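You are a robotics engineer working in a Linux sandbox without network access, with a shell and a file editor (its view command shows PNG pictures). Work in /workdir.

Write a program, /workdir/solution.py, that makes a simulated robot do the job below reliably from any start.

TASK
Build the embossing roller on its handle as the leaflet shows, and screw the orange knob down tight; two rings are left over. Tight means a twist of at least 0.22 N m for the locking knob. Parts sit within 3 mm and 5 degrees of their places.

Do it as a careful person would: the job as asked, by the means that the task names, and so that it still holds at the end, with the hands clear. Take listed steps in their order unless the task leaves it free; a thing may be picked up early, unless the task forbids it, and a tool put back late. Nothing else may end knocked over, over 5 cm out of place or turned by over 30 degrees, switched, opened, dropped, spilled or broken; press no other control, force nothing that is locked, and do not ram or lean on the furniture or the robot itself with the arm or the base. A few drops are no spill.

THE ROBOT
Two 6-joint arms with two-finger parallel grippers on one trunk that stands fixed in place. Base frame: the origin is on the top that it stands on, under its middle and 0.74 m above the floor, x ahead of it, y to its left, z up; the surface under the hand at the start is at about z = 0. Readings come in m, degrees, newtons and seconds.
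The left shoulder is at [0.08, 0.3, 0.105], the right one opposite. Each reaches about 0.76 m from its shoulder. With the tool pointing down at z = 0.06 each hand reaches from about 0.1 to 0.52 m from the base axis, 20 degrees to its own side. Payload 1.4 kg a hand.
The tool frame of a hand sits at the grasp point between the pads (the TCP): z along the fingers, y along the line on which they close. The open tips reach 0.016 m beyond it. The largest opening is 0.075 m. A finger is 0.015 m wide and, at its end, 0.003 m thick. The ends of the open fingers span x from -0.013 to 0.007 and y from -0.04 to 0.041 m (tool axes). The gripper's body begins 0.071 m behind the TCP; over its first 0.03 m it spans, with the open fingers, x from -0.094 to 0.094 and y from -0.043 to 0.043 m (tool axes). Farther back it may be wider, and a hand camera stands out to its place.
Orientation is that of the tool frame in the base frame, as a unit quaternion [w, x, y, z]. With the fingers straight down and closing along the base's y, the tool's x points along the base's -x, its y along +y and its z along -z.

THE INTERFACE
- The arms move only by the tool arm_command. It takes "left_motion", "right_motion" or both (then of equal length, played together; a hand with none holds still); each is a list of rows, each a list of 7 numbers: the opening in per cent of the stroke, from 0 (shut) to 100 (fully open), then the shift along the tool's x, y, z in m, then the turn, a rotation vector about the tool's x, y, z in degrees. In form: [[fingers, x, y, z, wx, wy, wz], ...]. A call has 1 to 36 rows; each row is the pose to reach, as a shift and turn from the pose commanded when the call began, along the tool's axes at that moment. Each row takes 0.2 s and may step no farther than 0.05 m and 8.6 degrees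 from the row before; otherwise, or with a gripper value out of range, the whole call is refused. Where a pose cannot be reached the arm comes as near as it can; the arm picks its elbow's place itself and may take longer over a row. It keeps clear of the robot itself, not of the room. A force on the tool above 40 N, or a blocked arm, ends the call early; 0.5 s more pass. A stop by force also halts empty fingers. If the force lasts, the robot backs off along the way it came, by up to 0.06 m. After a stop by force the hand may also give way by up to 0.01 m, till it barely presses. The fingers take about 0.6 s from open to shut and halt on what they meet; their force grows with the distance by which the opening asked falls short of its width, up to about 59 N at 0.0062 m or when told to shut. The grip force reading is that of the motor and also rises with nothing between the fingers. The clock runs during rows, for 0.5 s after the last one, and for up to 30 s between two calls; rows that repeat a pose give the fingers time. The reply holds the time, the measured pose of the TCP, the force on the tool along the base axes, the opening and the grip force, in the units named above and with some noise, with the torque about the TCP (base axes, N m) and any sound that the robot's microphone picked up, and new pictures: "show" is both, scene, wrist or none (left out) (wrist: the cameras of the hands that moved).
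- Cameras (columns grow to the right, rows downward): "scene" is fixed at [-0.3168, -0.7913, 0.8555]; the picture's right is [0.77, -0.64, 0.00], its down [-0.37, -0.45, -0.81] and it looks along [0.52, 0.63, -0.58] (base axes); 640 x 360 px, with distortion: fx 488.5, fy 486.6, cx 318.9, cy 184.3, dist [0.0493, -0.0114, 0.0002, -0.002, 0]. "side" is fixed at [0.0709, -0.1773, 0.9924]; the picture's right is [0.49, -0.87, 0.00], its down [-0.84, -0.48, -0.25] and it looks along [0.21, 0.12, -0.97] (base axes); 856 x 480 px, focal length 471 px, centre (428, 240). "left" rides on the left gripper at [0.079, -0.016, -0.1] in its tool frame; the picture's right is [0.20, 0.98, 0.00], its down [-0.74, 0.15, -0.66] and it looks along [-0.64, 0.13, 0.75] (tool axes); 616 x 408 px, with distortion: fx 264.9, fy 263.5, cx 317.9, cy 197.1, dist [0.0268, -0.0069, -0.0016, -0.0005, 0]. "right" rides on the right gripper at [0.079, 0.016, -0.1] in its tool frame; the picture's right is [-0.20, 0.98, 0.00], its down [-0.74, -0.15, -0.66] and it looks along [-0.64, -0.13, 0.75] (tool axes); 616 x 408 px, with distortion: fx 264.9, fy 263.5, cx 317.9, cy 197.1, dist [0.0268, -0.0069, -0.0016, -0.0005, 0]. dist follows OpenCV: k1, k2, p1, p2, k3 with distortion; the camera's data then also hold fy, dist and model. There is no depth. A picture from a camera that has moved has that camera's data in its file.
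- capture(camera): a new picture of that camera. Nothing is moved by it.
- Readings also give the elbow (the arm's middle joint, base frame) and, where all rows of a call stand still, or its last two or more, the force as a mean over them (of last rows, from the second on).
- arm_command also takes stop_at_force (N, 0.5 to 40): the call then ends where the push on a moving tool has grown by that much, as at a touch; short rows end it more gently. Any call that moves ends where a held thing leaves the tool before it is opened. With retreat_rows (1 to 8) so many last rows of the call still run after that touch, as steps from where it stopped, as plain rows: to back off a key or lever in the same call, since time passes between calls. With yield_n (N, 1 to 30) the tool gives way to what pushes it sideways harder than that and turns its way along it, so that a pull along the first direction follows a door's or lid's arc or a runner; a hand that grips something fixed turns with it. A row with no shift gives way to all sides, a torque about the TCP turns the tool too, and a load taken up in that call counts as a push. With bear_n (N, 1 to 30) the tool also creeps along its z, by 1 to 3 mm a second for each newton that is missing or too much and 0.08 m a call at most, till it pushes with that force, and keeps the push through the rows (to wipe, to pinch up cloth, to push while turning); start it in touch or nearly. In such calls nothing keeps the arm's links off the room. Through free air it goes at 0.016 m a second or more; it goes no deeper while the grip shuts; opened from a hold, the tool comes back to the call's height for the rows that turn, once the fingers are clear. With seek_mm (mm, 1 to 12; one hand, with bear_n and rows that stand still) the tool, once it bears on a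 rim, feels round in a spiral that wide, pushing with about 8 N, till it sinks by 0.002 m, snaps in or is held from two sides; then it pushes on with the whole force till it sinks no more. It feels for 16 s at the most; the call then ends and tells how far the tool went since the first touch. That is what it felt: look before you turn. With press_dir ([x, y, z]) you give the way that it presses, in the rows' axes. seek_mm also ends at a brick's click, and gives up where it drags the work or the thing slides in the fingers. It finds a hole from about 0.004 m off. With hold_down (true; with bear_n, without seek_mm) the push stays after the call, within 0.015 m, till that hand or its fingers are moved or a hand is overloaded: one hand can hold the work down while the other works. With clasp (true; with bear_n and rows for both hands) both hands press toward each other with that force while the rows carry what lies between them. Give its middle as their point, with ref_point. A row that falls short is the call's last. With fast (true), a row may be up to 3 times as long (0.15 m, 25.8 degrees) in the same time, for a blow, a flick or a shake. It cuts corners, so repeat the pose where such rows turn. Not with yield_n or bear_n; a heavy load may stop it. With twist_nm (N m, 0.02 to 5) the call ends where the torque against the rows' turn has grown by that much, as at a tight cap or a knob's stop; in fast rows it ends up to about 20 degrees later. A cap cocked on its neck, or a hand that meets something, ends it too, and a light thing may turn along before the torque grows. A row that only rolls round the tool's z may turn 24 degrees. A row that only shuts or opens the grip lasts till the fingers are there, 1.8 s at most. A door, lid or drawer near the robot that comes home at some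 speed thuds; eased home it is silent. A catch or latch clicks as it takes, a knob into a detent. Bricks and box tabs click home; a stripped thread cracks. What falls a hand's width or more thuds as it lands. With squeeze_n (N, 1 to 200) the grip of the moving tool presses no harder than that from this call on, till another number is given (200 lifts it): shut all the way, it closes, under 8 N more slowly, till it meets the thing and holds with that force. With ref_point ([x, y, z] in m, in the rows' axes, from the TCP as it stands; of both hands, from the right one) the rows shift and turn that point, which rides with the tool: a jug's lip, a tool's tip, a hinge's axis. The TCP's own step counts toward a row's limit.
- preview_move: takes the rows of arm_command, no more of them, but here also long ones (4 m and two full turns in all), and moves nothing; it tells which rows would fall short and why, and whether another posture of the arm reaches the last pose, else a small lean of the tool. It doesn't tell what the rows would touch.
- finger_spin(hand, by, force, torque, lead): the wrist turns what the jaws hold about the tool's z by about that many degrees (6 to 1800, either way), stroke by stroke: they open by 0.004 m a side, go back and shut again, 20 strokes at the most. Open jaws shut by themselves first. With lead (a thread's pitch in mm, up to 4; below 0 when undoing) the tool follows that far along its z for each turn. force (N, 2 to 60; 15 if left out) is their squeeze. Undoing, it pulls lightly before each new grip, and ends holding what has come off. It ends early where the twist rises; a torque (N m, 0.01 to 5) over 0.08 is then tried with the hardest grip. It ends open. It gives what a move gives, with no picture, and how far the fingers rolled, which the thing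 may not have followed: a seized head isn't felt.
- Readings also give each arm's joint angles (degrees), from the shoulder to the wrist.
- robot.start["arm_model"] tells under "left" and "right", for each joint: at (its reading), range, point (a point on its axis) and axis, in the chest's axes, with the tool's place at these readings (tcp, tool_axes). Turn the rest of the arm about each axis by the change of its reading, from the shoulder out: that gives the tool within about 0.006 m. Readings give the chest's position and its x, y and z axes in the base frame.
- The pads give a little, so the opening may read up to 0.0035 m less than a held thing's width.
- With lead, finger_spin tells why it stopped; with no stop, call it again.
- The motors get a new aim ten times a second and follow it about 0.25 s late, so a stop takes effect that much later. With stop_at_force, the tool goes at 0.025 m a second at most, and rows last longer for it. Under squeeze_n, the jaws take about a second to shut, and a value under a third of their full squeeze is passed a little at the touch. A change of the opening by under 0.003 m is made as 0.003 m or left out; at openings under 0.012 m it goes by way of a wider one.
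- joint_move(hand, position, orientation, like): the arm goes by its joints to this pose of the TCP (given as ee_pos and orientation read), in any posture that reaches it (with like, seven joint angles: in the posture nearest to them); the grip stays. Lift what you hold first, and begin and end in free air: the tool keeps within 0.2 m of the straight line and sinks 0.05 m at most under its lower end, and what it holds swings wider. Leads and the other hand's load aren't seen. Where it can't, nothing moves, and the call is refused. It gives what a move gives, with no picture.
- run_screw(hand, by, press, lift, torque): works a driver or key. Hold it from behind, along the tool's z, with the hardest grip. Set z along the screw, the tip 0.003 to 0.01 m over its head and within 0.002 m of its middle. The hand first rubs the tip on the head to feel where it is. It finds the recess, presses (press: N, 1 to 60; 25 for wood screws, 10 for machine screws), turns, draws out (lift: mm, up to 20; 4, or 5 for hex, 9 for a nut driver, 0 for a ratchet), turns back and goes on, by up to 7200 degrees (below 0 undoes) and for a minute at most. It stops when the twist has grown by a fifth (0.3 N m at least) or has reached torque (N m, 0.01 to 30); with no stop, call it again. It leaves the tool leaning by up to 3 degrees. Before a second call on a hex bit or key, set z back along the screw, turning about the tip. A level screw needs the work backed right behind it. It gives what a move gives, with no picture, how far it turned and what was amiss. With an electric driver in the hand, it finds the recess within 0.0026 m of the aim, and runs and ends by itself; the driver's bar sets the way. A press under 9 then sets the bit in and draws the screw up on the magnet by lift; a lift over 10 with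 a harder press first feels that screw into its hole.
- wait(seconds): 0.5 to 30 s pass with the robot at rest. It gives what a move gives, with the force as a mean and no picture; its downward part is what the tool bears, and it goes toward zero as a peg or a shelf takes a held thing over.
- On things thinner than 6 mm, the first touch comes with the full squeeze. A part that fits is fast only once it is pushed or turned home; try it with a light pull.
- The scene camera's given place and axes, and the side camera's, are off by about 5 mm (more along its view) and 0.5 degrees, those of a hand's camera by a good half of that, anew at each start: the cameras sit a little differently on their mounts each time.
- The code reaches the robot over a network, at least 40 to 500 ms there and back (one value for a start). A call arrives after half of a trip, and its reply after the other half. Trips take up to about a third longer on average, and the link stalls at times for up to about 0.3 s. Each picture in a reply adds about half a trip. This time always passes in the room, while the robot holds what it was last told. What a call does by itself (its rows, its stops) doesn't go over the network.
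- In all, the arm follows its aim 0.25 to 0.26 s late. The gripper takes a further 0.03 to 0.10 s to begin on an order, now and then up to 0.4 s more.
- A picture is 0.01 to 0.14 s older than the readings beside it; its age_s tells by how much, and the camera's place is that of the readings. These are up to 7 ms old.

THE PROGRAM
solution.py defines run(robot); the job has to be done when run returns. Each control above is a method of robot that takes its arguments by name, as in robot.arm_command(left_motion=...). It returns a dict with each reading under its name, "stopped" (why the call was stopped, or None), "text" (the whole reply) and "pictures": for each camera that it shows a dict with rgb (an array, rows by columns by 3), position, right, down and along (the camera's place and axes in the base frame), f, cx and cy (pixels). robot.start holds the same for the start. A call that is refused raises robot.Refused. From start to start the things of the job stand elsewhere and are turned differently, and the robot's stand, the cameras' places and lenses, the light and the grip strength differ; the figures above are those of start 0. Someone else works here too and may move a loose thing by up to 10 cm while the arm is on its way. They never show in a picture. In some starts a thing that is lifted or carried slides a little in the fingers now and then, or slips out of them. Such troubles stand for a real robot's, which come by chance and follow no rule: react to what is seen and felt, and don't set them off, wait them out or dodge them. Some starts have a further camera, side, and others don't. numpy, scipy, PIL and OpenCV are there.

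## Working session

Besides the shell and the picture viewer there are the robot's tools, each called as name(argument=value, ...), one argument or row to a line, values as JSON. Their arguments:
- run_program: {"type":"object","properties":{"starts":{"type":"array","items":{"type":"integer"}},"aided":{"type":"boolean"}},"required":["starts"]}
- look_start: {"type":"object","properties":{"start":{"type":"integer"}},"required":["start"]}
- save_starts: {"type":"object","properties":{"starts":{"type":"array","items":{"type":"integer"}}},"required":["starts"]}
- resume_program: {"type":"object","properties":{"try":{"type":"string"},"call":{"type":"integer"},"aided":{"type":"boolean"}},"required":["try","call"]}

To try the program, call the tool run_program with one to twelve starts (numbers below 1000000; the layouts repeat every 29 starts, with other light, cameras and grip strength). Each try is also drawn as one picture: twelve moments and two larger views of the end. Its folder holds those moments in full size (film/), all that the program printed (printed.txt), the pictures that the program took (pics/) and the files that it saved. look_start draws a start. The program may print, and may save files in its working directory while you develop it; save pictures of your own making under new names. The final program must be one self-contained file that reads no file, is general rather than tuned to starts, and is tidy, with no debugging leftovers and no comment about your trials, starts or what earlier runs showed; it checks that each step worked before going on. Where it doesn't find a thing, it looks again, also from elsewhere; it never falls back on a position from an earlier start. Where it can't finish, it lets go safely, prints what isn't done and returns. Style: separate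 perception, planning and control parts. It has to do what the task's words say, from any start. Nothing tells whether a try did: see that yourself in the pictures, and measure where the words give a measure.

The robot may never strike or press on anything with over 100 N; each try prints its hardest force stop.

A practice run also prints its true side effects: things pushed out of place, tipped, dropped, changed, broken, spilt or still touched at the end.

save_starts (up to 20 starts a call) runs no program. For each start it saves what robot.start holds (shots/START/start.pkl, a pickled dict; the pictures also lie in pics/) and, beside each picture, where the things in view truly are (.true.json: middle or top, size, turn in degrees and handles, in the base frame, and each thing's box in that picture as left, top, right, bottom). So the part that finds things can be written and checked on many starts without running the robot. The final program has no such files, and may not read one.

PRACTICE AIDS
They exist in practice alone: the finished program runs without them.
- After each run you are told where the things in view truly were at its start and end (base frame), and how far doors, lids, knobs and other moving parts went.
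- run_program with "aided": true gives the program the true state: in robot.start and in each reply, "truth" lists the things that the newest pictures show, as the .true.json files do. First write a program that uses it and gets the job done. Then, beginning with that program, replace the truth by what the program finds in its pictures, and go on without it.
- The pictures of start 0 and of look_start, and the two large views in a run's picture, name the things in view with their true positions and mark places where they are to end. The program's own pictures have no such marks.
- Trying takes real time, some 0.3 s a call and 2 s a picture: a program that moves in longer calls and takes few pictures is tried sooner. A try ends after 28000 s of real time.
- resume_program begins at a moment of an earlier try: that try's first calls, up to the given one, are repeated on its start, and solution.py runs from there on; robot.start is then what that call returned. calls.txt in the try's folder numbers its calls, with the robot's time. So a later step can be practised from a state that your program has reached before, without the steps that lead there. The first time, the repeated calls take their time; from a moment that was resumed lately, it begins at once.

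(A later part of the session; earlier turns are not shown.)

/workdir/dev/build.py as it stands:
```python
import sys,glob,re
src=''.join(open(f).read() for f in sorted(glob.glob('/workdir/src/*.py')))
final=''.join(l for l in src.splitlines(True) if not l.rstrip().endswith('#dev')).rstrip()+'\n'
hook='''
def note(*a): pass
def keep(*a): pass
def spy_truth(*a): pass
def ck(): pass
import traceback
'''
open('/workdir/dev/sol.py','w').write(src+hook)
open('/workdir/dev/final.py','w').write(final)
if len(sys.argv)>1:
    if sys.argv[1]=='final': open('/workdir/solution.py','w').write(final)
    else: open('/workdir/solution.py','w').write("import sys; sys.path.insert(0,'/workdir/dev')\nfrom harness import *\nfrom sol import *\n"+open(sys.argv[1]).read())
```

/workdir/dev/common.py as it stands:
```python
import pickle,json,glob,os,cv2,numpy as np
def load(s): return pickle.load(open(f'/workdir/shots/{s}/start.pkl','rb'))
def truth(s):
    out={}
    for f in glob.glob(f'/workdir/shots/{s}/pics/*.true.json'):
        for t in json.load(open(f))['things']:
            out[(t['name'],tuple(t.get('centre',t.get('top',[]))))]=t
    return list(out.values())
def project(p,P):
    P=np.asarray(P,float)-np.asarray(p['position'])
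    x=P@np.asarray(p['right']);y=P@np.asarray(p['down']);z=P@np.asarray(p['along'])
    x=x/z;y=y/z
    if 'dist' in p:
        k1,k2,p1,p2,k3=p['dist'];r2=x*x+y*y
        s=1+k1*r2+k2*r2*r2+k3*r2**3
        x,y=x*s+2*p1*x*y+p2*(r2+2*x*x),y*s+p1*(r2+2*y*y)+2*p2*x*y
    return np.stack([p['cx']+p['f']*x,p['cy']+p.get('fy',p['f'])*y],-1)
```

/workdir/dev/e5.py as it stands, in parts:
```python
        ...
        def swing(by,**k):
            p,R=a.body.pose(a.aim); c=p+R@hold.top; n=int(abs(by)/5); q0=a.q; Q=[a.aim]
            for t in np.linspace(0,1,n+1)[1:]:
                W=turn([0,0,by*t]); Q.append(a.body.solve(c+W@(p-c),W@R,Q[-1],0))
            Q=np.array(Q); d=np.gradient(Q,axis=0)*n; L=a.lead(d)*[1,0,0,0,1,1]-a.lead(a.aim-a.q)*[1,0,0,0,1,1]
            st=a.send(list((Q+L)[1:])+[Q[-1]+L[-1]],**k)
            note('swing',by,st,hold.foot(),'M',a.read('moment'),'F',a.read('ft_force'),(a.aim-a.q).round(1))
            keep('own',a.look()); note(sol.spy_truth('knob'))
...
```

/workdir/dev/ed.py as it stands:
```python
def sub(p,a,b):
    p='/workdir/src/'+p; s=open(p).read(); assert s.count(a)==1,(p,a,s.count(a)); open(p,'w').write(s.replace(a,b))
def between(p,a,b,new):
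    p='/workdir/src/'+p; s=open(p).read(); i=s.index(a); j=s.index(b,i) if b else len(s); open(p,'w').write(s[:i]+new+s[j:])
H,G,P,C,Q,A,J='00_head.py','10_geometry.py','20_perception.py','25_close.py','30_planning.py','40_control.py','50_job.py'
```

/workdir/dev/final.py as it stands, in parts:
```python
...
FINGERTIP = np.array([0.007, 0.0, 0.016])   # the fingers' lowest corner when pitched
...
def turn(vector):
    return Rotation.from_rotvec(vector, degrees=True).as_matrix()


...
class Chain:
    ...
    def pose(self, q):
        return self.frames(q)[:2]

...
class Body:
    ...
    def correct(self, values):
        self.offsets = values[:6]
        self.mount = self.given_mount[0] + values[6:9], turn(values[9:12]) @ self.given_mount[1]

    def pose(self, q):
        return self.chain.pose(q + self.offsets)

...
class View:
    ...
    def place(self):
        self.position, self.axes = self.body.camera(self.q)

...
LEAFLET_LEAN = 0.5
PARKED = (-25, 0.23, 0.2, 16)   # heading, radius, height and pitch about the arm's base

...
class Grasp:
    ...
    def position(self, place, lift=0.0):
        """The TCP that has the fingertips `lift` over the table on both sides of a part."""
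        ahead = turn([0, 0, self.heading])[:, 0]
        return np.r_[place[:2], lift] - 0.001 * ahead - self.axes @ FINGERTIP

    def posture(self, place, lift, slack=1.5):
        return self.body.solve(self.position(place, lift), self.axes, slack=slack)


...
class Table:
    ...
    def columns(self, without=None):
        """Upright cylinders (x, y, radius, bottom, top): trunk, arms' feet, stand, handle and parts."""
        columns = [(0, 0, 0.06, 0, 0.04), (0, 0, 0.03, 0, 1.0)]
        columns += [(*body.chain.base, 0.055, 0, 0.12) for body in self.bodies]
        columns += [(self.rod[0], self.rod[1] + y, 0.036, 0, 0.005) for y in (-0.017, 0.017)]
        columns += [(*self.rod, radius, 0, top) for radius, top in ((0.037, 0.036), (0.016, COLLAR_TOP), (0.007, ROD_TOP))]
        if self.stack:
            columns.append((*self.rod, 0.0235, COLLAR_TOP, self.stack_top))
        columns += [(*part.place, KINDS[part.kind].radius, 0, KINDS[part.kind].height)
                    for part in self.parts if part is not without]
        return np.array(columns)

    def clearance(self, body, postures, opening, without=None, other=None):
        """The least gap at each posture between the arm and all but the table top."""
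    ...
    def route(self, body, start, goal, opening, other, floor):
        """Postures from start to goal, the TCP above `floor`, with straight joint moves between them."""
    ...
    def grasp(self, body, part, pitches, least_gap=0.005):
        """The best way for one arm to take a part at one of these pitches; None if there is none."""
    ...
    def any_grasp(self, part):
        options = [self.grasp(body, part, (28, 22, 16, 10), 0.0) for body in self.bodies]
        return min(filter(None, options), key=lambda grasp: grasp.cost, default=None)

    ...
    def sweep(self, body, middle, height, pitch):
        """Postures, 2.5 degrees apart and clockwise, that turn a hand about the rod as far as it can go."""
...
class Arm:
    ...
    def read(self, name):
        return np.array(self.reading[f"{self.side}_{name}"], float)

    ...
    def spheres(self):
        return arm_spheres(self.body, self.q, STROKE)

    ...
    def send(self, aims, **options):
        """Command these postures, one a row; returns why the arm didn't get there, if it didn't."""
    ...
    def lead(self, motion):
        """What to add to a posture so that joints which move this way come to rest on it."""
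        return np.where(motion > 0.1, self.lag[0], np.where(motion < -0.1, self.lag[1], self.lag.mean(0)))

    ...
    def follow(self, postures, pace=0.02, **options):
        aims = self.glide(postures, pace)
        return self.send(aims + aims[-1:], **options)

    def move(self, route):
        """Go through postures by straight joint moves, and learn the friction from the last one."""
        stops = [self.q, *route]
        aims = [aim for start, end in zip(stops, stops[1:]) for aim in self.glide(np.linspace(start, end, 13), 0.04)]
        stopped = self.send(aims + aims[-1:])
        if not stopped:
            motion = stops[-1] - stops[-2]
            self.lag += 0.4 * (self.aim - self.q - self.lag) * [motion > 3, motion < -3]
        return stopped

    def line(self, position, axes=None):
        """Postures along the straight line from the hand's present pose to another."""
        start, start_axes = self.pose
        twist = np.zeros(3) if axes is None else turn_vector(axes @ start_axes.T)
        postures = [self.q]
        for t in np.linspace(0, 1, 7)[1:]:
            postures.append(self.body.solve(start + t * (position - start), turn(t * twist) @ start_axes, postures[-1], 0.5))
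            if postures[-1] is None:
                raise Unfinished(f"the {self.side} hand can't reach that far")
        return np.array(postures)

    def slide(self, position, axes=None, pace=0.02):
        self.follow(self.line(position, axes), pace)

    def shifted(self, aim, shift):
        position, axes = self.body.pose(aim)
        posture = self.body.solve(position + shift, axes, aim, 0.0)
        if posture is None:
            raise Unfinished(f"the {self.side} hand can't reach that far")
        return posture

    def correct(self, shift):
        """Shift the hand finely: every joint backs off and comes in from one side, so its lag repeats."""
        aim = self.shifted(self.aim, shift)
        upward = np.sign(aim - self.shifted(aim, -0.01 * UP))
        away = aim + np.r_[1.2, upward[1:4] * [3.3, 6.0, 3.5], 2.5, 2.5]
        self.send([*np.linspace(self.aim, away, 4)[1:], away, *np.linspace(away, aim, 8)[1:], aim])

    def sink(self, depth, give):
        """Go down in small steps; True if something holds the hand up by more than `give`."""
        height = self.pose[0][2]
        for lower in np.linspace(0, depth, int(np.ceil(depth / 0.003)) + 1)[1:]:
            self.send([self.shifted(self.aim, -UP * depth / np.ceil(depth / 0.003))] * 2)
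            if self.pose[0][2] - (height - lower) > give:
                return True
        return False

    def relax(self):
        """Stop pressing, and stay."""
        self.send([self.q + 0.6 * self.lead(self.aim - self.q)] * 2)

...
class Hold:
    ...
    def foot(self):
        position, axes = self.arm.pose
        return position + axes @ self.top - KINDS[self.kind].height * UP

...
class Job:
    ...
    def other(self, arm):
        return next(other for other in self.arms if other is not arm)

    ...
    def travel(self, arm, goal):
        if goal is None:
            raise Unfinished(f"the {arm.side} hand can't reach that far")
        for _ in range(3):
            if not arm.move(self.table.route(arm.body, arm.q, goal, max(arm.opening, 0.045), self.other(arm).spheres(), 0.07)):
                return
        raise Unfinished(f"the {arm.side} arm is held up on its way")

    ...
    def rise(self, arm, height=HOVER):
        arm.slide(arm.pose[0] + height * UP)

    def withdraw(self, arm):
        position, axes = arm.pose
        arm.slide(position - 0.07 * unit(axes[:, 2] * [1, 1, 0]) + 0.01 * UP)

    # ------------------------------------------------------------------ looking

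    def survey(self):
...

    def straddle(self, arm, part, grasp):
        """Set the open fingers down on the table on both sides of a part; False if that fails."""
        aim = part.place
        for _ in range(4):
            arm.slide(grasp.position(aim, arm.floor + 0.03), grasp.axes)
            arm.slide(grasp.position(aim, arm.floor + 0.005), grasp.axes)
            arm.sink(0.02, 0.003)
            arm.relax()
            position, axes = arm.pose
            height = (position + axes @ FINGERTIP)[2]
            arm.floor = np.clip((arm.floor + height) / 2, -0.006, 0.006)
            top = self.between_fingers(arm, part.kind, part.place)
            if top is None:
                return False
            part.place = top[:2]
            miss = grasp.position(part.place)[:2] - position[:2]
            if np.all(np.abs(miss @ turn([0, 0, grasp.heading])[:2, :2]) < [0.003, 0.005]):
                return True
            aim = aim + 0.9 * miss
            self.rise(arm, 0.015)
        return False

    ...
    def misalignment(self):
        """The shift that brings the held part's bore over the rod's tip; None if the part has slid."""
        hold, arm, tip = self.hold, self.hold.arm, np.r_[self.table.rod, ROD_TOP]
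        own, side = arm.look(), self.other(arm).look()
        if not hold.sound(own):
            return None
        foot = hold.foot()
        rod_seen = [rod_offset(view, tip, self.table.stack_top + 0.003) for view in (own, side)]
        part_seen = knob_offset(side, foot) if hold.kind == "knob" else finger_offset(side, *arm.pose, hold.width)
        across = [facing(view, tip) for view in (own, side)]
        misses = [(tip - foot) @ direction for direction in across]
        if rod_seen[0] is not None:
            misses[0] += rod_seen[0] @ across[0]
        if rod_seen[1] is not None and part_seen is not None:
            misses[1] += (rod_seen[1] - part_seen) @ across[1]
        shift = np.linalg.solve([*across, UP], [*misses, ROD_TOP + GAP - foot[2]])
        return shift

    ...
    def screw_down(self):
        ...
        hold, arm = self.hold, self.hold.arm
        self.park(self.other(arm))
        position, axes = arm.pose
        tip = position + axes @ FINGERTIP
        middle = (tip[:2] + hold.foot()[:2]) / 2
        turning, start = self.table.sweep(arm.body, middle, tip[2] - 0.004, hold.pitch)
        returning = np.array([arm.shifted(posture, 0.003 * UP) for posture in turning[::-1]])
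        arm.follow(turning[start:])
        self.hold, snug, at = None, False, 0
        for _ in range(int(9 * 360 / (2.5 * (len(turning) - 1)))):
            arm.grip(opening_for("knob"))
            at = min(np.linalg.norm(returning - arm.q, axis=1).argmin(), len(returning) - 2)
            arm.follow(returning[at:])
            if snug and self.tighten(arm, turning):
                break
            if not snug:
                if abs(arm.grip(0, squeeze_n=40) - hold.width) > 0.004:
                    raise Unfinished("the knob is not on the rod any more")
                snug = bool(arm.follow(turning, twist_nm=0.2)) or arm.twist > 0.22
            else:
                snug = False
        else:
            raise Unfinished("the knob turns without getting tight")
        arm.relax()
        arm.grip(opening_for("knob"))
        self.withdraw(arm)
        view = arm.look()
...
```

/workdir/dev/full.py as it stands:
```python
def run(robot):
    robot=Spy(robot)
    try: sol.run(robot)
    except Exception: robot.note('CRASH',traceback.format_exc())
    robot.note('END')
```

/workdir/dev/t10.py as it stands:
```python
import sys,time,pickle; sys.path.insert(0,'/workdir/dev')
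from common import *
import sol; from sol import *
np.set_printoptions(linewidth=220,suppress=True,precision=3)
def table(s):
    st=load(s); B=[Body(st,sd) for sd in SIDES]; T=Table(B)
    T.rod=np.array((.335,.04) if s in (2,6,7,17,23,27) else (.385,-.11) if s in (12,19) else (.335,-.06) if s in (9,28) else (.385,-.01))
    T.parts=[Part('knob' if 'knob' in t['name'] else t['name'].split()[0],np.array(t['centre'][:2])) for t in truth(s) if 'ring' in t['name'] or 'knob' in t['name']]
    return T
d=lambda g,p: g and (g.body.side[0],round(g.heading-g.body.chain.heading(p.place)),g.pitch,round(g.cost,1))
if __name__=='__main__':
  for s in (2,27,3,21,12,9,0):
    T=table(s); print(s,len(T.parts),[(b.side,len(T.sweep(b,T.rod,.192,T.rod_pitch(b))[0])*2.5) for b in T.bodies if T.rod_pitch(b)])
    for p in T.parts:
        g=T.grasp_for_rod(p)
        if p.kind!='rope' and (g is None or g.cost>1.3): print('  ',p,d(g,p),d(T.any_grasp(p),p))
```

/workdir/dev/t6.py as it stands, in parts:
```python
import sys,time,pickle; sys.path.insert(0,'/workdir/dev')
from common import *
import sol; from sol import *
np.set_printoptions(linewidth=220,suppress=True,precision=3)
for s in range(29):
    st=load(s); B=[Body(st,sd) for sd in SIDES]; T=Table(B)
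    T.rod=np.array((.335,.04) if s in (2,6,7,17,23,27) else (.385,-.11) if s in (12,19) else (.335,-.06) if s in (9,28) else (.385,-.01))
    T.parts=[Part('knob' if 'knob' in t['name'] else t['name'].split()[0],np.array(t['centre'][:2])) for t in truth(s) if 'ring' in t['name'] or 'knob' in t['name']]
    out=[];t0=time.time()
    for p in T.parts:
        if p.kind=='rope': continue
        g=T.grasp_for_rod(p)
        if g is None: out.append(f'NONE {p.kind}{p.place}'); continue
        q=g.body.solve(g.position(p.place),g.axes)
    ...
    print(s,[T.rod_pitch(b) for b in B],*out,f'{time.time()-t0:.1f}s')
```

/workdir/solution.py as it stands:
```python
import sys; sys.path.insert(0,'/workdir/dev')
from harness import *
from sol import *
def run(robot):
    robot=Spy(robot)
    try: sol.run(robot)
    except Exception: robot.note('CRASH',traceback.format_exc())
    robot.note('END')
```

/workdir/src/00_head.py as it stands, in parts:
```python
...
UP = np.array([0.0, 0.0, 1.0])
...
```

```bash
cd /workdir/dev && tail -12 ../runs/014_start2/dev.txt | cut -c1-200; cat > t11.py <<'E'
from t10 import *
T=table(2); p=[p for p in T.parts if p.kind=='zigzag' and p.place[0]<.16][0]
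for b in T.bodies:
    for pitch in (38,33,28,22,16,10,4,-2,-8):
        g=T.grasp(b,p,[pitch],-0.02)
        if g:
            q=g.posture(p.place,0); print(d(g,p),q.round(),T.clearance(b,q,.065,p)*1e3)
E
python3 t11.py
```

```text
  File "/workdir/dev/sol.py", line 1032, in fetch
    hold = self.pick(part, grasp)
  File "/workdir/dev/sol.py", line 967, in pick
    arm.slide(grasp.position(planned, HOVER))
    ~~~~~~~~~^^^^^^^^^^^^^^^^^^^^^^^^^^^^^^^^
  File "/workdir/dev/sol.py", line 783, in slide
    self.glide(aims, self.line(position, axes), pace)
                     ~~~~~~~~~^^^^^^^^^^^^^^^^
  File "/workdir/dev/sol.py", line 778, in line
    raise Unfinished(f"the {self.side} hand can't reach that far")
sol.Unfinished: the right hand can't reach that far

('r', 50, 38, np.float64(3.6)) [ 74.  49.  63.  45.  59. -50.] [14.641]
('r', 50, 33, np.float64(4.9)) [ 75.  52.  55.  52.  64. -50.] [5.394]
('r', 50, 28, np.float64(6.1)) [ 77.  57.  45.  60.  68. -50.] [-3.482]
('l', -50, 38, np.float64(6.4)) [ -5. -43. 158.  66.  52. -91.] [-9.712]
('l', -50, 33, np.float64(6.2)) [  6. -46. 158.  62.  58. -78.] [-5.901]
('l', -50, 28, np.float64(5.8)) [ 16. -47. 157.  60.  64. -68.] [-3.541]
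('l', -50, 22, np.float64(5.2)) [ 26. -45. 156.  57.  71. -58.] [0.663]
('l', -50, 16, np.float64(4.5)) [ 35. -40. 154.  56.  78. -50.] [6.361]
('l', -50, 10, np.float64(4.5)) [ 42. -35. 152.  55.  83. -43.] [2.129]
('l', -60, 4, np.float64(4.1)) [ 50. -29. 151.  56.  87. -46.] [14.16]
('l', 60, -2, np.float64(3.5)) [ 17. -23. 149.  56.  89.  41.] [11.017]
('l', 60, -8, np.float64(3.4)) [ 13. -16. 146.  56.  85.  36.] [11.414]
```

```bash
cd /workdir/dev && python3 - <<'E'
from ed import *
sub(Q,'(28, 22, 16, 10), 0.0)','range(28, -9, -6), 0.0)')
sub(Q,'''        ahead = turn([0, 0, self.heading])[:, 0]
        return np.r_[place[:2], lift] - 0.001 * ahead - self.axes @ FINGERTIP
''','''        pad_middle = 0.00016 * (34 - self.pitch) * turn([0, 0, self.heading])[:, 0]
        return np.r_[place[:2], lift] - pad_middle - self.axes @ FINGERTIP
''')
sub(J,'''        position, axes = arm.pose
        tip = position + axes @ FINGERTIP
        middle = (tip[:2] + hold.foot()[:2]) / 2
        turning, start = self.table.sweep(arm.body, middle, tip[2] - 0.004, hold.pitch)
''','''        foot = hold.foot()
        turning, start = self.table.sweep(arm.body, foot[:2], foot[2] - 0.004, hold.pitch)
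''')
sub(J,'self.hold, snug, at = None, False, 0','self.hold, snug = None, False')
E
python3 build.py full.py
```

```text
(no output)
```

run_program(
  starts=[31,41,50,66],
  aided=true,
)

```text
start 31: the program ran to its end; ended at 1266 s after 611 calls; force stops 0; side effects: none; picture: runs/020_start31/film.png
truly, at the start (base frame, m): zigzag ring middle [0.333, -0.067, 0.005], turned -88.0 degrees; spacer ring middle [0.194, 0.133, 0.005], turned 119.0 degrees; stitch ring middle [0.249, -0.216, 0.005], turned -62.0 degrees; pearl ring middle [0.324, 0.318, 0.006], turned -154.0 degrees; fluted ring middle [0.416, 0.15, 0.01], turned -151.0 degrees; pearl ring middle [0.272, 0.029, 0.006], turned -83.0 degrees; stitch ring middle [0.313, 0.176, 0.005], turned -48.0 degrees; spacer ring middle [0.414, -0.055, 0.005], turned 84.0 degrees; zigzag ring middle [0.151, 0.234, 0.005], turned -59.0 degrees; locking knob middle [0.193, 0.051, 0.012], turned -68.0 degrees; rope ring middle [0.399, 0.247, 0.006], turned 100.0 degrees; rope ring middle [0.395, -0.174, 0.006], turned 63.0 degrees; y-letter tile middle [0.414, 0.443, 0.011], turned 98.0 degrees; l-letter tile middle [0.354, 0.446, 0.011], turned -97.0 degrees; y-letter tile middle [0.288, 0.446, 0.011], turned 179.0 degrees; p-letter tile middle [0.419, 0.498, 0.011], turned 0.0 degrees
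truly, at the end (base frame, m): zigzag ring middle [0.335, 0.04, 0.092], turned -80.0 degrees; spacer ring middle [0.335, 0.04, 0.172], turned 92.0 degrees; stitch ring middle [0.335, 0.04, 0.163], turned -39.0 degrees; pearl ring middle [0.335, 0.04, 0.121], turned 154.0 degrees; fluted ring middle [0.335, 0.04, 0.137], turned -173.0 degrees; pearl ring middle [0.335, 0.04, 0.153], turned -52.0 degrees; stitch ring middle [0.335, 0.04, 0.11], turned -69.0 degrees; spacer ring middle [0.335, 0.04, 0.101], turned 100.0 degrees; zigzag ring middle [0.335, 0.04, 0.182], turned -129.0 degrees; locking knob middle [0.335, 0.04, 0.198], turned -121.0 degrees; y-letter tile middle [0.288, 0.446, 0.011], turned 179.0 degrees; h-letter tile middle [0.222, 0.442, 0.011], turned -89.0 degrees; l-letter tile middle [0.354, 0.446, 0.011], turned -97.0 degrees; b-letter tile middle [0.288, 0.5, 0.011], turned -97.0 degrees; v-letter tile middle [0.227, 0.5, 0.011], turned 93.0 degrees; i-letter tile middle [0.35, 0.498, 0.011], turned 178.0 degrees
The roller is built and its knob is tight.

start 41: the program ran to its end; ended at 1240 s after 527 calls; force stops 0; side effects: none; picture: runs/020_start41/film.png
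truly, at the start (base frame, m): zigzag ring middle [0.29, -0.183, 0.005], turned 74.0 degrees; spacer ring middle [0.38, 0.029, 0.005], turned 84.0 degrees; stitch ring middle [0.36, -0.322, 0.005], turned -13.0 degrees; pearl ring middle [0.371, 0.143, 0.006], turned 92.0 degrees; fluted ring middle [0.483, -0.026, 0.01], turned 36.0 degrees; pearl ring middle [0.259, -0.292, 0.006], turned -178.0 degrees; stitch ring middle [0.327, -0.049, 0.005], turned -10.0 degrees; spacer ring middle [0.469, -0.224, 0.005], turned -70.0 degrees; zigzag ring middle [0.33, 0.228, 0.005], turned -46.0 degrees; locking knob middle [0.278, -0.115, 0.012], turned 84.0 degrees; l-letter tile middle [0.404, 0.296, 0.011], turned -97.0 degrees; i-letter tile middle [0.4, 0.348, 0.011], turned 178.0 degrees; y-letter tile middle [0.338, 0.296, 0.011], turned 179.0 degrees; y-letter tile middle [0.464, 0.293, 0.011], turned 98.0 degrees; rope ring middle [0.445, -0.324, 0.006], turned 63.0 degrees; b-letter tile middle [0.338, 0.35, 0.011], turned -97.0 degrees
truly, at the end (base frame, m): zigzag ring middle [0.386, -0.11, 0.092], turned 47.0 degrees; spacer ring middle [0.386, -0.11, 0.172], turned 66.0 degrees; stitch ring middle [0.386, -0.11, 0.11], turned 19.0 degrees; pearl ring middle [0.385, -0.11, 0.153], turned 65.0 degrees; fluted ring middle [0.385, -0.11, 0.137], turned 61.0 degrees; pearl ring middle [0.386, -0.11, 0.121], turned -122.0 degrees; stitch ring middle [0.386, -0.11, 0.163], turned 57.0 degrees; spacer ring middle [0.386, -0.11, 0.101], turned -52.0 degrees; zigzag ring middle [0.386, -0.11, 0.182], turned -80.0 degrees; locking knob middle [0.385, -0.11, 0.198], turned 71.0 degrees; y-letter tile middle [0.338, 0.296, 0.011], turned 179.0 degrees; i-letter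 tile middle [0.4, 0.348, 0.011], turned 178.0 degrees; icing stamp middle [0.365, 0.5, 0.017], turned -90.0 degrees; l-letter tile middle [0.404, 0.296, 0.011], turned -97.0 degrees; rope ring middle [0.445, -0.324, 0.006], turned 63.0 degrees; p-letter tile middle [0.469, 0.348, 0.011], turned 0.0 degrees
The roller is built and its knob is tight.

start 50: the program ran to its end; ended at 151 s after 67 calls; force stops 0; side effects: none; picture: runs/020_start50/film.png
truly, at the start (base frame, m): zigzag ring middle [0.264, -0.055, 0.005], turned 105.0 degrees; spacer ring middle [0.178, -0.013, 0.005], turned 145.0 degrees; stitch ring middle [0.371, -0.194, 0.005], turned 2.0 degrees; pearl ring middle [0.448, 0.115, 0.006], turned -102.0 degrees; fluted ring middle [0.46, 0.015, 0.01], turned -126.0 degrees; pearl ring middle [0.282, -0.143, 0.006], turned -129.0 degrees; stitch ring middle [0.304, 0.042, 0.005], turned -25.0 degrees; spacer ring middle [0.48, -0.056, 0.005], turned 26.0 degrees; zigzag ring middle [0.229, 0.194, 0.005], turned 51.0 degrees; locking knob middle [0.234, -0.22, 0.012], turned -126.0 degrees; rope ring middle [0.445, -0.224, 0.006], turned 63.0 degrees; l-letter tile middle [0.404, 0.396, 0.011], turned -97.0 degrees; rope ring middle [0.449, 0.197, 0.006], turned 100.0 degrees; y-letter tile middle [0.338, 0.396, 0.011], turned 179.0 degrees; y-letter tile middle [0.464, 0.393, 0.011], turned 98.0 degrees; i-letter tile middle [0.4, 0.448, 0.011], turned 178.0 degrees
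truly, at the end (base frame, m): zigzag ring middle [0.264, -0.055, 0.005], turned 105.0 degrees; spacer ring middle [0.178, -0.013, 0.005], turned 145.0 degrees; stitch ring middle [0.371, -0.194, 0.005], turned 2.0 degrees; pearl ring middle [0.448, 0.115, 0.006], turned -102.0 degrees; fluted ring middle [0.328, 0.16, 0.01], turned -138.0 degrees; pearl ring middle [0.282, -0.143, 0.006], turned -129.0 degrees; stitch ring middle [0.304, 0.042, 0.005], turned -25.0 degrees; spacer ring middle [0.48, -0.056, 0.005], turned 26.0 degrees; zigzag ring middle [0.229, 0.194, 0.005], turned 51.0 degrees; locking knob middle [0.234, -0.22, 0.012], turned -126.0 degrees; h-letter tile middle [0.272, 0.392, 0.011], turned -89.0 degrees; v-letter tile middle [0.277, 0.45, 0.011], turned 93.0 degrees; y-letter tile middle [0.338, 0.396, 0.011], turned 179.0 degrees; b-letter tile middle [0.338, 0.45, 0.011], turned -97.0 degrees; l-letter tile middle [0.404, 0.396, 0.011], turned -97.0 degrees; i-letter tile middle [0.4, 0.448, 0.011], turned 178.0 degrees
Stopped: the left hand can't reach that far. Not done: zigzag, spacer, stitch, pearl, fluted, pearl, stitch, spacer, zigzag, knob.

start 66: the program ran to its end; ended at 1462 s after 638 calls; force stops 0; side effects: none; picture: runs/020_start66/film.png
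truly, at the start (base frame, m): zigzag ring middle [0.362, -0.16, 0.005], turned 83.0 degrees; spacer ring middle [0.268, 0.127, 0.005], turned -70.0 degrees; stitch ring middle [0.249, -0.186, 0.005], turned 75.0 degrees; pearl ring middle [0.359, 0.215, 0.006], turned -160.0 degrees; fluted ring middle [0.472, -0.005, 0.01], turned -76.0 degrees; pearl ring middle [0.199, -0.094, 0.006], turned -152.0 degrees; stitch ring middle [0.249, 0.029, 0.005], turned 114.0 degrees; spacer ring middle [0.483, -0.134, 0.005], turned -111.0 degrees; zigzag ring middle [0.189, 0.117, 0.005], turned 173.0 degrees; locking knob middle [0.289, -0.307, 0.012], turned -57.0 degrees; rope ring middle [0.445, -0.224, 0.006], turned 63.0 degrees; l-letter tile middle [0.404, 0.396, 0.011], turned -97.0 degrees; rope ring middle [0.449, 0.197, 0.006], turned 100.0 degrees; y-letter tile middle [0.338, 0.396, 0.011], turned 179.0 degrees; y-letter tile middle [0.464, 0.393, 0.011], turned 98.0 degrees; i-letter tile middle [0.4, 0.448, 0.011], turned 178.0 degrees
truly, at the end (base frame, m): zigzag ring middle [0.385, -0.01, 0.092], turned 104.0 degrees; spacer ring middle [0.385, -0.01, 0.101], turned -77.0 degrees; stitch ring middle [0.385, -0.009, 0.163], turned 112.0 degrees; pearl ring middle [0.385, -0.009, 0.121], turned 170.0 degrees; fluted ring middle [0.385, -0.009, 0.137], turned -80.0 degrees; pearl ring middle [0.385, -0.009, 0.153], turned -127.0 degrees; stitch ring middle [0.385, -0.01, 0.11], turned 125.0 degrees; spacer ring middle [0.385, -0.009, 0.172], turned -55.0 degrees; zigzag ring middle [0.385, -0.009, 0.182], turned 137.0 degrees; locking knob middle [0.385, -0.01, 0.198], turned -13.0 degrees; icing stamp middle [0.365, 0.6, 0.017], turned -90.0 degrees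; rope ring middle [0.445, -0.224, 0.006], turned 63.0 degrees; rope ring middle [0.449, 0.197, 0.006], turned 100.0 degrees; roller handle middle [0.385, -0.01, 0.103], turned -91.0 degrees; leaflet middle [0.639, 0.6, 0.133], turned -90.0 degrees
The roller is built and its knob is tight.
```

```bash
cd /workdir/dev && cat > summ.py <<'E'
import sys,glob,re
for d in sorted(d for p in sys.argv[1:] for d in glob.glob(f'/workdir/runs/{p}*')):
    L=open(d+'/dev.txt').read().split('\n'); out=[]; strokes=0; tight=[]; sh=0; tz=0; maxF=0
    for l in L:
        m=re.match(r'\[(\d+) t\d+\] (.*)',l)
        if not m: continue
        n,l=m.groups(); w=l.split()
        if l.startswith('pick'):
            x=re.findall(r'-?\d+\.?\d*(?:e-?\d+)?',l); out.append(f"{w[1][:4]}{'L' if 'left' in l else 'R'}"+(f'(s{float(x[2]):.0f}p{x[3]}c{float(x[4]):.1f})' if float(x[4])>1.5 else '')); sh=tz=0
        elif l.startswith('touch z'): tz+=1
        elif l.startswith('shift'): sh+=1
        elif l.startswith('MOUNTED'): out[-1]+=f':{tz}/{sh}'
        elif l.startswith('stroke'): strokes+=1
        elif l.startswith('tighten'): tight.append(w[1])
        elif l.startswith(('knob gap','final gap')): out.append(f'gap{w[2][:6]}')
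        elif l.startswith('set down'): out.append('setdown')
        elif l.startswith('parts'): out.append(f"parts{l.count('(')}")
        elif 'reply' in l:
            if 'torque grew' not in l: out.append(f'<{n}:'+re.sub(r'reply: arm_command |the commanded pose.*|stopped in ','',l).strip()[:70]+'>')
        elif re.match('[A-Z]{3}',l) and not l.startswith('CHECK'): out.append(f'<{n}:{l[:22]}>')
    print(d.split('/')[-1],' '.join(out),'strokes',strokes,'tight',*tight)
E
python3 summ.py 020; tail -32 ../runs/020_start50/dev.txt | cut -c1-170
```

```text
020_start31 parts12 zigzR:2/2 spacR:1/3 stitL:1/3 pearL:1/3 flutL:1/2 pearR(s-40p38c2.1):1/2 stitL stitL:4/2 spacR:2/2 zigzL(s60p-8c6.5) <393:None ["left hand out of reach, approached as far as the arm can: row 1> <395:None ["left hand out of reach, approached as far as the arm can: row 3> setdown zigzL:1/2 knobR gap0.0093 gap0.0007 <611:END> strokes 24 tight 0.33 0.32 0.35 0.44 0.46 0.51 0.58
020_start41 parts12 zigzR:1/2 spacR:1/2 stitR:1/2 pearR:1/3 flutR:1/2 pearR pearR:1/3 stitR(s-80p33c2.0):1/3 spacR:1/3 zigzR(s0p38c2.0):1/2 knobR gap0.0090 gap-0.000 <527:END> strokes 22 tight 0.21 0.51 0.55 0.59
020_start50 parts12 flutL(s20p10c1.7) <51:UNFINISHED Traceback (> <51:NOT SEATED slid> setdown <67:END> strokes 0 tight
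020_start66 parts12 zigzR:1/2 spacL:2/4 stitL:2/4 pearL:1/3 flutR(s10p28c2.4):2/3 pearL <281:BLOCKED [ 0.38   -0.00>:2/4 stitR:1/2 spacR <357:row 9 (right hand): the held thing left the tool;> <359:NOT SEATED lost> <360:LOST spacer> parts5 spacR:1/2 zigzR:2/2 knobR gap0.0107 gap0.0008 <638:END> strokes 24 tight 0.51 0.55 0.54 0.6
    ~~~~~~~~~~~~~~^^^^^^^^^^^^^^^^^^^^^^^^^^^^^^^^^^^^^^^^^^^^^^^^^^
  File "/workdir/dev/sol.py", line 1144, in bring_out
    if self.pick(part, grasp):
       ~~~~~~~~~^^^^^^^^^^^^^
  File "/workdir/dev/sol.py", line 1116, in pick
    self.rise(arm)
    ~~~~~~~~~^^^^^
  File "/workdir/dev/sol.py", line 983, in rise
    arm.slide(arm.pose[0] + height * UP)
    ~~~~~~~~~^^^^^^^^^^^^^^^^^^^^^^^^^^^
  File "/workdir/dev/sol.py", line 872, in slide
    self.follow(self.line(position, axes), pace)
                ~~~~~~~~~^^^^^^^^^^^^^^^^
  File "/workdir/dev/sol.py", line 868, in line
    raise Unfinished(f"the {self.side} hand can't reach that far")
sol.Unfinished: the left hand can't reach that far

[51 t120] NOT SEATED slid
[52 t122] slide left err [-0.8829  0.62    1.2976] F [-4.4  3.9 -1.5]
[52 t122] set down Part(kind='fluted', place=array([0.3229, 0.1662]))
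[53 t128] move left err [-1.4763  1.4009 -4.0918] [-0.02  0.42  0.49 -0.2   0.18  0.09]
[54 t130] slide left err [-0.9524 -1.43    0.1584] F [-0.1 -1.3  2.1]
[55 t131] sink 3 -0.3229 [ 0.8 -0.1  1.6]
[56 t132] sink 6 0.1576 [ 0.2 -1.7  1.1]
[57 t134] sink 9 -0.2645 [ 0.6 -1.1  0.2]
[58 t135] sink 12 -0.287 [-0.2 -0.2  1.4]
[59 t136] sink 15 -0.4598 [0.2 0.1 2. ]
[60 t138] sink 18 1.688 [ 0.2 -0.1  5.9]
[61 t139] sink 21 4.589 [ 0.6 -0.3  6.6]
[64 t144] slide left err [-2.1877  1.8594 -2.9872] F [-0.7  0.5 -1.3]
[67 t151] move left err [ 0.137  -1.7259 -1.6407] [ 0.83  0.2   0.19  0.09  0.59 -0.01]
[67 t151] END
```

```bash
cd /workdir && for d in runs/020*; do echo $d $(stat -c %y $d/keep/*survey* $d/dev.txt $d/film.png | cut -c12-19); done; sed -n '/pick zigzag.*left 60/,/set down/p' runs/020_start31/dev.txt | grep -v sink | cut -c1-220; grep -E "pick|touch z|seen|NOT|ahead" runs/020_start31/dev.txt | sed -n '/pick stitch.*-0.2/,/pick spacer/p' | cut -c1-120;  grep -E "pick|touch z|seen|NOT|ahead" runs/020_start41/dev.txt | grep -A3 "pick pearl" | tail -7 | cut -c1-120; sed -n '/^\[27[0-9]/,/BLOCKED/p' runs/020_start66/dev.txt | grep -E "shift|sink|BLOCK" | cut -c1-200
```

```text
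runs/020_start31 16:35:41 17:35:34 00:00:00
runs/020_start41 16:35:47 17:38:49 00:00:00
runs/020_start50 16:35:53 16:37:10 00:00:00
runs/020_start66 16:35:46 17:42:37 00:00:00
[391 t688] pick zigzag [0.1404 0.2363] left 60 -8 6.496
[392 t696] move right err [-1.6727 -0.0323 -0.8547] [-0.08  0.06  0.11  0.31 -0.15 -1.11]
[393 t700]    reply: arm_command None ["left hand out of reach, approached as far as the arm can: row 18 (row 18: the arm would meet the robot's body; short by 0.005 m and 2.0 degrees)"]
[394 t700] move left err [ 6.3679 -2.3337  3.4636] [ 1.37  0.02 -1.3  -0.45  0.52 -0.59]
[395 t702]    reply: arm_command None ["left hand out of reach, approached as far as the arm can: row 3 (row 3: the arm would meet the robot's body; short by 0.004 m and 1.0 degrees)"]
[396 t702] move left err [ 3.2232 -0.8975  2.2083] [ 0.98  0.06 -0.82 -0.07  0.52 -0.29]
[397 t704] move left err [ 0.6556 -0.3251  0.6992] [ 0.81 -0.08 -0.27  0.02  0.45  0.11]
[398 t705] seen [-0.4521 -5.5785]
[399 t707] slide left err [ 2.5633 -0.5051  0.0502] F [0.4 0.1 1.3]
[400 t709] slide left err [3.7562 0.0904 0.6841] F [ 0.  -0.9  1. ]
[406 t714] touch z 6.306 miss [-1.963  -0.5033]
[408 t717] width 0.0457 ahead 4.772
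[409 t719] slide left err [-0.552   0.2984  0.5093] F [ 1.1  0.5 -2. ]
[409 t719] set down Part(kind='zigzag', place=array([0.3002, 0.1857]))
[256 t476] pick stitch [ 0.2376 -0.222 ] left 0 28 1.016
[259 t490] seen [ 1.4561 -2.3757]
[264 t497] touch z 9.699 miss [-14.1255  -1.8811]
[271 t507] touch z 7.486 miss [ 9.8501 -0.2825]
[281 t519] touch z 7.25 miss [-5.9287  0.0407]
[288 t527] touch z 7.809 miss [4.5807 0.354 ]
[290 t531] pick stitch [ 0.2369 -0.2183] left 0 28 0.9784
[292 t536] seen [ 1.4516 -2.1601]
[301 t546] touch z 7.061 miss [-4.8882 -0.0296]
[308 t555] touch z 7.482 miss [5.1978 0.3036]
[318 t567] touch z 7.129 miss [-6.4087 -0.0776]
[325 t576] touch z 7.416 miss [ 1.3653 -0.2663]
[327 t578] width 0.0457 ahead 1.946
[349 t617] pick spacer [0.1841 0.1307] right 0 28 0.24
[214 t446] touch z 4.459 miss [-3.0706  0.7467]
[221 t456] touch z 4.811 miss [ 6.0144 -0.1793]
--
[238 t481] pick pearl [0.3661 0.1501] right 0 28 0.9451
[240 t486] seen [-0.8754  0.9636]
[246 t494] touch z 4.627 miss [ 2.613  -0.0291]
[248 t497] width 0.0455 ahead 3.975
[274 t549] shift [-1.0399  4.1212  3.1459] true ([([0.388, -0.015, 0.211], 1, -125.0)], [([0.385, -0.01, 0.103], 0, -90.0)])
[277 t554] shift [-0.1841 -0.0403  0.3375] true ([([0.387, -0.011, 0.214], 1, -125.0)], [([0.385, -0.01, 0.103], 0, -90.0)])
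[279 t557] sink 2.689 2.757 [ 2.1 -3.4  2.5]
[280 t558] sink 5.378 5.427 [ 2.3 -3.4  3.1]
[281 t559] sink 8.068 7.987 [ 1.9 -2.2  3.5]
[281 t559] BLOCKED [ 0.38   -0.009   0.2051]
```

View /workdir/runs/020_start66/film.png

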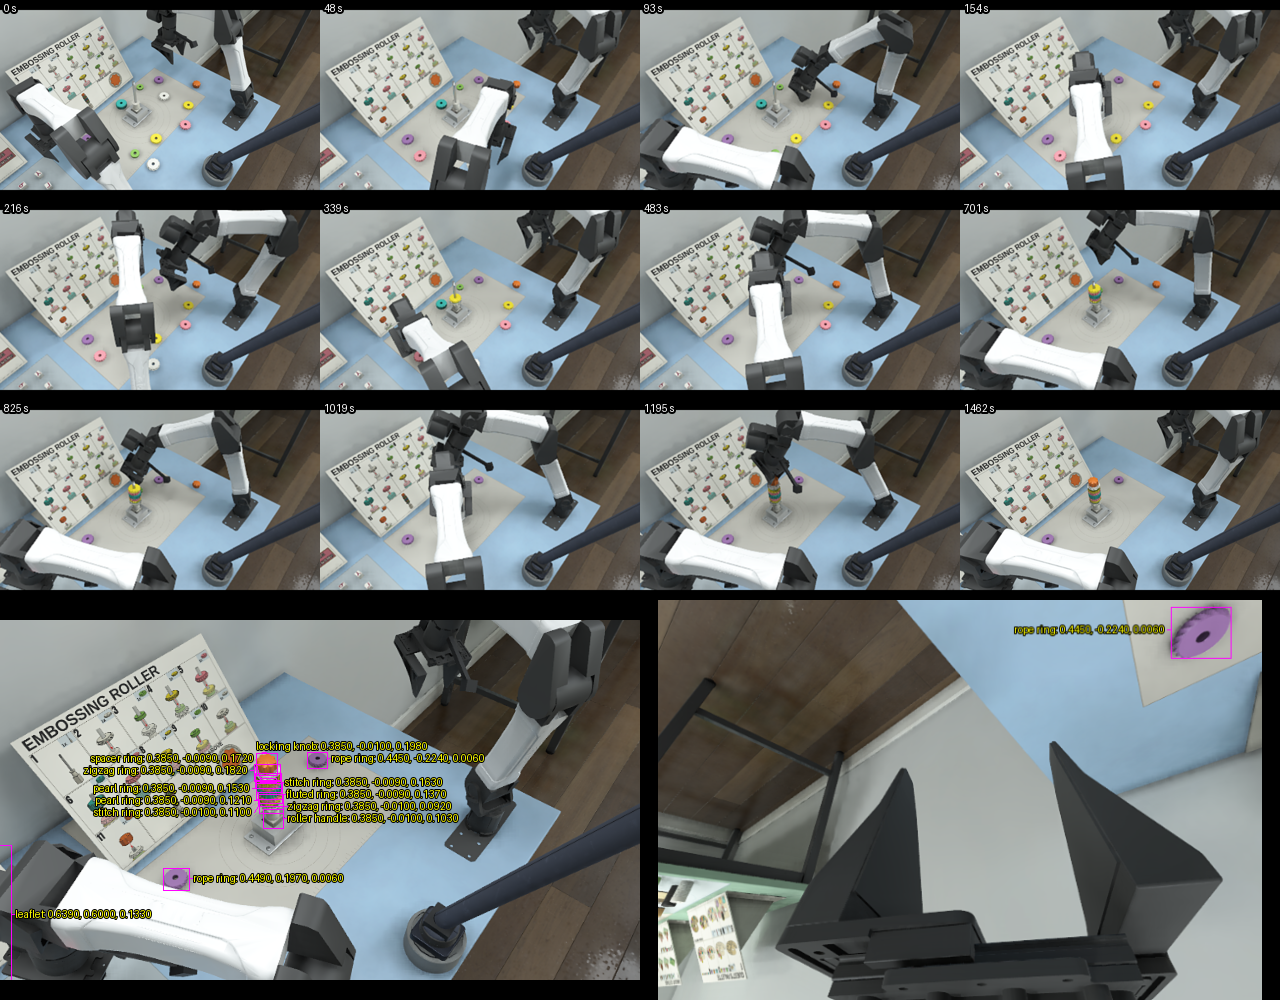

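```bash
cd /workdir && sed -n '/^\[290 /,/^\[327 /p' runs/020_start31/dev.txt | cut -c1-120; cd runs/020_start31/keep; stat -c '%y %n' * | cut -c12-19,36- | awk 'NR%9==1' | tr '\n' ';'; tail -3 ../calls.txt | cut -c1-200
```

```text
[290 t531] slide left err [0.7285 1.4608 3.8135] F [-2.9  5.8 -1.4]
[290 t531] pick stitch [ 0.2369 -0.2183] left 0 28 0.9784
[291 t535] move left err [ 0.9449 -0.38   -0.1337] [-0.07 -0.01  0.09 -0.24  0.   -0.07]
[292 t536] seen [ 1.4516 -2.1601]
[293 t538] slide left err [ 2.1912 -0.8862  3.8885] F [ 0.3 -1.   0.5]
[294 t540] slide left err [ 0.0478 -2.8282  6.041 ] F [-0.7 -0.2  1.5]
[295 t541] sink 2.857 -0.03976 [-0.4 -1.2  0.8]
[296 t542] sink 5.714 1.294 [-0.7  0.5  1.4]
[297 t543] sink 8.571 1.545 [0.5 0.5 1.7]
[298 t544] sink 11.43 1.129 [ 1.1 -0.6  3.7]
[299 t545] sink 14.29 3.883 [ 0.1 -1.4  5.8]
[301 t546] touch z 7.061 miss [-4.8882 -0.0296]
[302 t548] slide left err [ 1.7631  1.0232 -0.7572] F [-1.   2.7 -1.7]
[303 t550] slide left err [ -0.9693   2.4595 -13.2456] F [-0.1  0.1 -2.6]
[304 t551] slide left err [ 0.1333  3.3998 -3.1642] F [ 1.4 -4.6  2.4]
[305 t552] sink 2.857 2.731 [ 1.  -2.8  3.7]
[306 t553] sink 5.714 5.375 [ 0.3 -2.9  4.1]
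[308 t555] touch z 7.482 miss [5.1978 0.3036]
[309 t557] slide left err [ 0.0741  1.6468 -2.7106] F [-0.9  2.6 -1.4]
[310 t558] slide left err [-0.3115 -0.6828  3.0137] F [-2.5  4.2 -0.9]
[311 t560] slide left err [ 2.3932 -2.6692  6.3196] F [-0.2 -0.8  1.2]
[312 t561] sink 2.857 0.4456 [-0.3 -0.5  0.9]
[313 t562] sink 5.714 0.9924 [-1.1  0.4  1.3]
[314 t563] sink 8.571 0.6583 [-0.1 -0.4  1.1]
[315 t564] sink 11.43 0.8143 [ 1.  -0.1  5.9]
[316 t565] sink 14.29 3.575 [ 1.3 -1.   6.2]
[318 t567] touch z 7.129 miss [-6.4087 -0.0776]
[319 t568] slide left err [ 0.3778  0.5389 -1.3555] F [-1.3  2.4 -1.7]
[320 t570] slide left err [-0.1    -0.1901 -9.1488] F [-0.1 -1.  -0.2]
[321 t572] slide left err [ 1.495   1.1424 -3.0565] F [ 0.4 -4.5  1.6]
[322 t573] sink 2.857 2.54 [ 0.9 -3.4  1.6]
[323 t574] sink 5.714 5.285 [ 1.3 -4.   4.3]
[325 t576] touch z 7.416 miss [ 1.3653 -0.2663]
[327 t578] width 0.0457 ahead 1.946
16:35:41 0034_survey.pkl;16:37:35 0078_hover_spacer.pkl;16:39:18 0122_low_stitch.pkl;16:41:06 0161_low_pearl.pkl;16:43:21 0203_high_fluted.pkl;16:45:18 0245_own_pearl.pkl;16:47:29 0308_low_stitch.pkl;16:49:20 0359_low_spacer.pkl;16:51:26 0408_low_zigzag.pkl;16:53:40 0470_low_knob.pkl;609 1259.2 s arm_command
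610 1265.4 s arm_command
611 1266.4 s arm_command
```

```bash
cd /workdir && stat -c '%y %n' runs/018_start1/ck_5[0-2]* | cut -c12-19,36-; stat -c '%y %n' runs/020_start31/keep/* | tail -6 | cut -c12-19,36-; grep -E "stroke|sweep" runs/020_start31/dev.txt | head -5; grep -E "stroke" runs/020_start*/dev.txt | awk '{print $4,$5}' | tr '\n' ' '; sed -n '500,508p' runs/020_start31/calls.txt
```

```text
15:24:29 runs/018_start1/ck_500.pkl
15:25:54 runs/018_start1/ck_504.pkl
15:27:14 runs/018_start1/ck_508.pkl
15:28:30 runs/018_start1/ck_512.pkl
15:29:58 runs/018_start1/ck_516.pkl
15:31:27 runs/018_start1/ck_520.pkl
15:32:57 runs/018_start1/ck_524.pkl
15:34:16 runs/018_start1/ck_528.pkl
16:54:15 runs/020_start31/keep/0480_own_knob.pkl
16:54:23 runs/020_start31/keep/0483_own_knob.pkl
16:54:30 runs/020_start31/keep/0486_own_knob.pkl
16:54:38 runs/020_start31/keep/0489_own_knob.pkl
16:55:34 runs/020_start31/keep/0496_gap.pkl
17:35:29 runs/020_start31/keep/0608_gap.pkl
[497 t864] sweep 37 18
[502 t885] stroke False 0.07 0.0349
[506 t901] stroke False 0.11 0.0349
[510 t917] stroke False 0.1 0.0349
[514 t933] stroke False 0.06 0.0349
False 0.07 False 0.11 False 0.1 False 0.06 False 0.06 False 0.1 False 0.08 False 0.09 False 0.06 False 0.09 False 0.08 False 0.08 False 0.07 False 0.12 False 0.09 False 0.08 False 0.06 False 0.06 False 0.09 False 0.09 False 0.07 False 0.07 False 0.11 True 0.27 False 0.05 False 0.07 False 0.05 False 0.09 False 0.06 False 0.06 False 0.05 False 0.07 False 0.09 False 0.06 False 0.09 False 0.1 False 0.04 False 0.07 False 0.05 False 0.07 False 0.09 False 0.08 False 0.06 False 0.09 False 0.06 True -0.06 False 0.06 False 0.08 False 0.09 False 0.08 False 0.1 False 0.1 False 0.07 False 0.08 False 0.07 False 0.03 False 0.06 False 0.05 False 0.08 False 0.07 False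 0.06 False 0.11 False 0.05 False 0.06 False 0.06 False 0.07 False 0.05 False 0.06 False 0.09 True 0.46 500 874.0 s arm_command
501 875.8 s arm_command
502 884.7 s arm_command
503 885.9 s arm_command
504 891.2 s arm_command
505 892.8 s arm_command
506 900.9 s arm_command
507 902.2 s arm_command
508 907.5 s arm_command
```

```bash
cd /workdir/dev && python3 - <<'E'
from ed import *
sub(A,'postures[-1], 0.5))','postures[-1], -5))')
sub(A,'axes, aim, 0.0)','axes, aim, -5)')
sub(A,'''    def sink(self''','''    def settle(self, position):
        """Bring the hand to a place by its readings, to within a millimetre or two."""
        self.correct(np.zeros(3))
        for _ in range(2):
            error = position - self.pose[0]
            note("settle", error * 1e3)  #dev
            if np.linalg.norm(error * [1, 1, 0.3]) < 0.002:
                break
            self.correct(error)

    def sink(self''')
between(J,'    def straddle','            position, axes = arm.pose\n            height','''    def straddle(self, arm, part, grasp):
        """Set the open fingers down on the table on both sides of a part; False if that fails."""
        low = grasp.position(part.place, arm.floor + 0.014)
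        arm.slide(low + 0.005 * UP, grasp.axes)
        arm.settle(low)
        for _ in range(4):
            above = arm.aim
            arm.sink(0.035, 0.003)
            arm.relax()
''')
sub(J,'''            aim = aim + 0.9 * miss
            self.rise(arm, 0.015)
''','''            arm.send(np.linspace(arm.aim, above, 4)[1:])
            arm.correct(np.r_[0.9 * miss, 0])
''')
sub(J,'''            if not arm.move(self.table.route(arm.body, arm.q, goal, max(arm.opening, 0.045), self.other(arm).spheres(), 0.07)):
                return
''','''            route = self.table.route(arm.body, arm.q, goal, max(arm.opening, 0.045), self.other(arm).spheres(), 0.07)
            if not arm.move(route) or np.abs(arm.q - goal).max() < 3:
                return
''')
sub(Q,'''        if self.stack:
''','''        columns += [(self.rod[0] + x, self.rod[1] + NEXT_KIT, 0.028, 0, 0.024) for x in np.arange(-0.12, 0.1, 0.03)]
        if self.stack:
''')
sub(Q,'''PARKED = ''','''NEXT_KIT = 0.405        # the letter tiles of the next workplace begin this far left of the rod
PARKED = ''')
sub(Q,'trunk, arms\' feet, stand, handle and parts.','trunk, arms\' feet, stand, handle, tiles and parts.')
sub(A,'''    def move(self, route):''','''    def swing(self, postures, **options):
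        """Go through closely spaced postures at an even, brisk rate."""
        path = postures + self.lead(np.gradient(postures, axis=0) * 10)
        return self.send([*path[:-1:3], path[-1], path[-1]], **options)

    def move(self, route):''')
sub(J,'arm.follow(returning[at:])','arm.swing(returning[at:])')
sub(J,'arm.follow(turning, twist_nm=0.2)','arm.swing(turning, twist_nm=0.2)')
E
python3 build.py full.py; python3 t6.py | cut -c1-150 | grep -v "^[0-9]* \[[^]]*\] [0-9.]*s$"
```

```text
2 [28, 28] NONE zigzag[0.151 0.234] 4.3s
8 [28, 30] fluted[ 0.472 -0.005] r sw10 p28 gap9; 3.9s
9 [28, 30] knob[ 0.392 -0.111] r sw90 p33 gap13; 3.3s
11 [28, 30] fluted[0.463 0.02 ] r sw20 p28 gap7; 4.1s
12 [28, None] zigzag[0.33  0.228] r sw10 p38 gap18; 2.5s
18 [28, 30] fluted[ 0.468 -0.009] r sw10 p28 gap5; 3.8s
20 [28, 30] spacer[ 0.44  -0.064] r sw80 p33 gap11; 3.9s
21 [28, 30] NONE fluted[0.46  0.015] 3.4s
24 [28, 30] knob[ 0.468 -0.002] r sw10 p28 gap9; 3.8s
```

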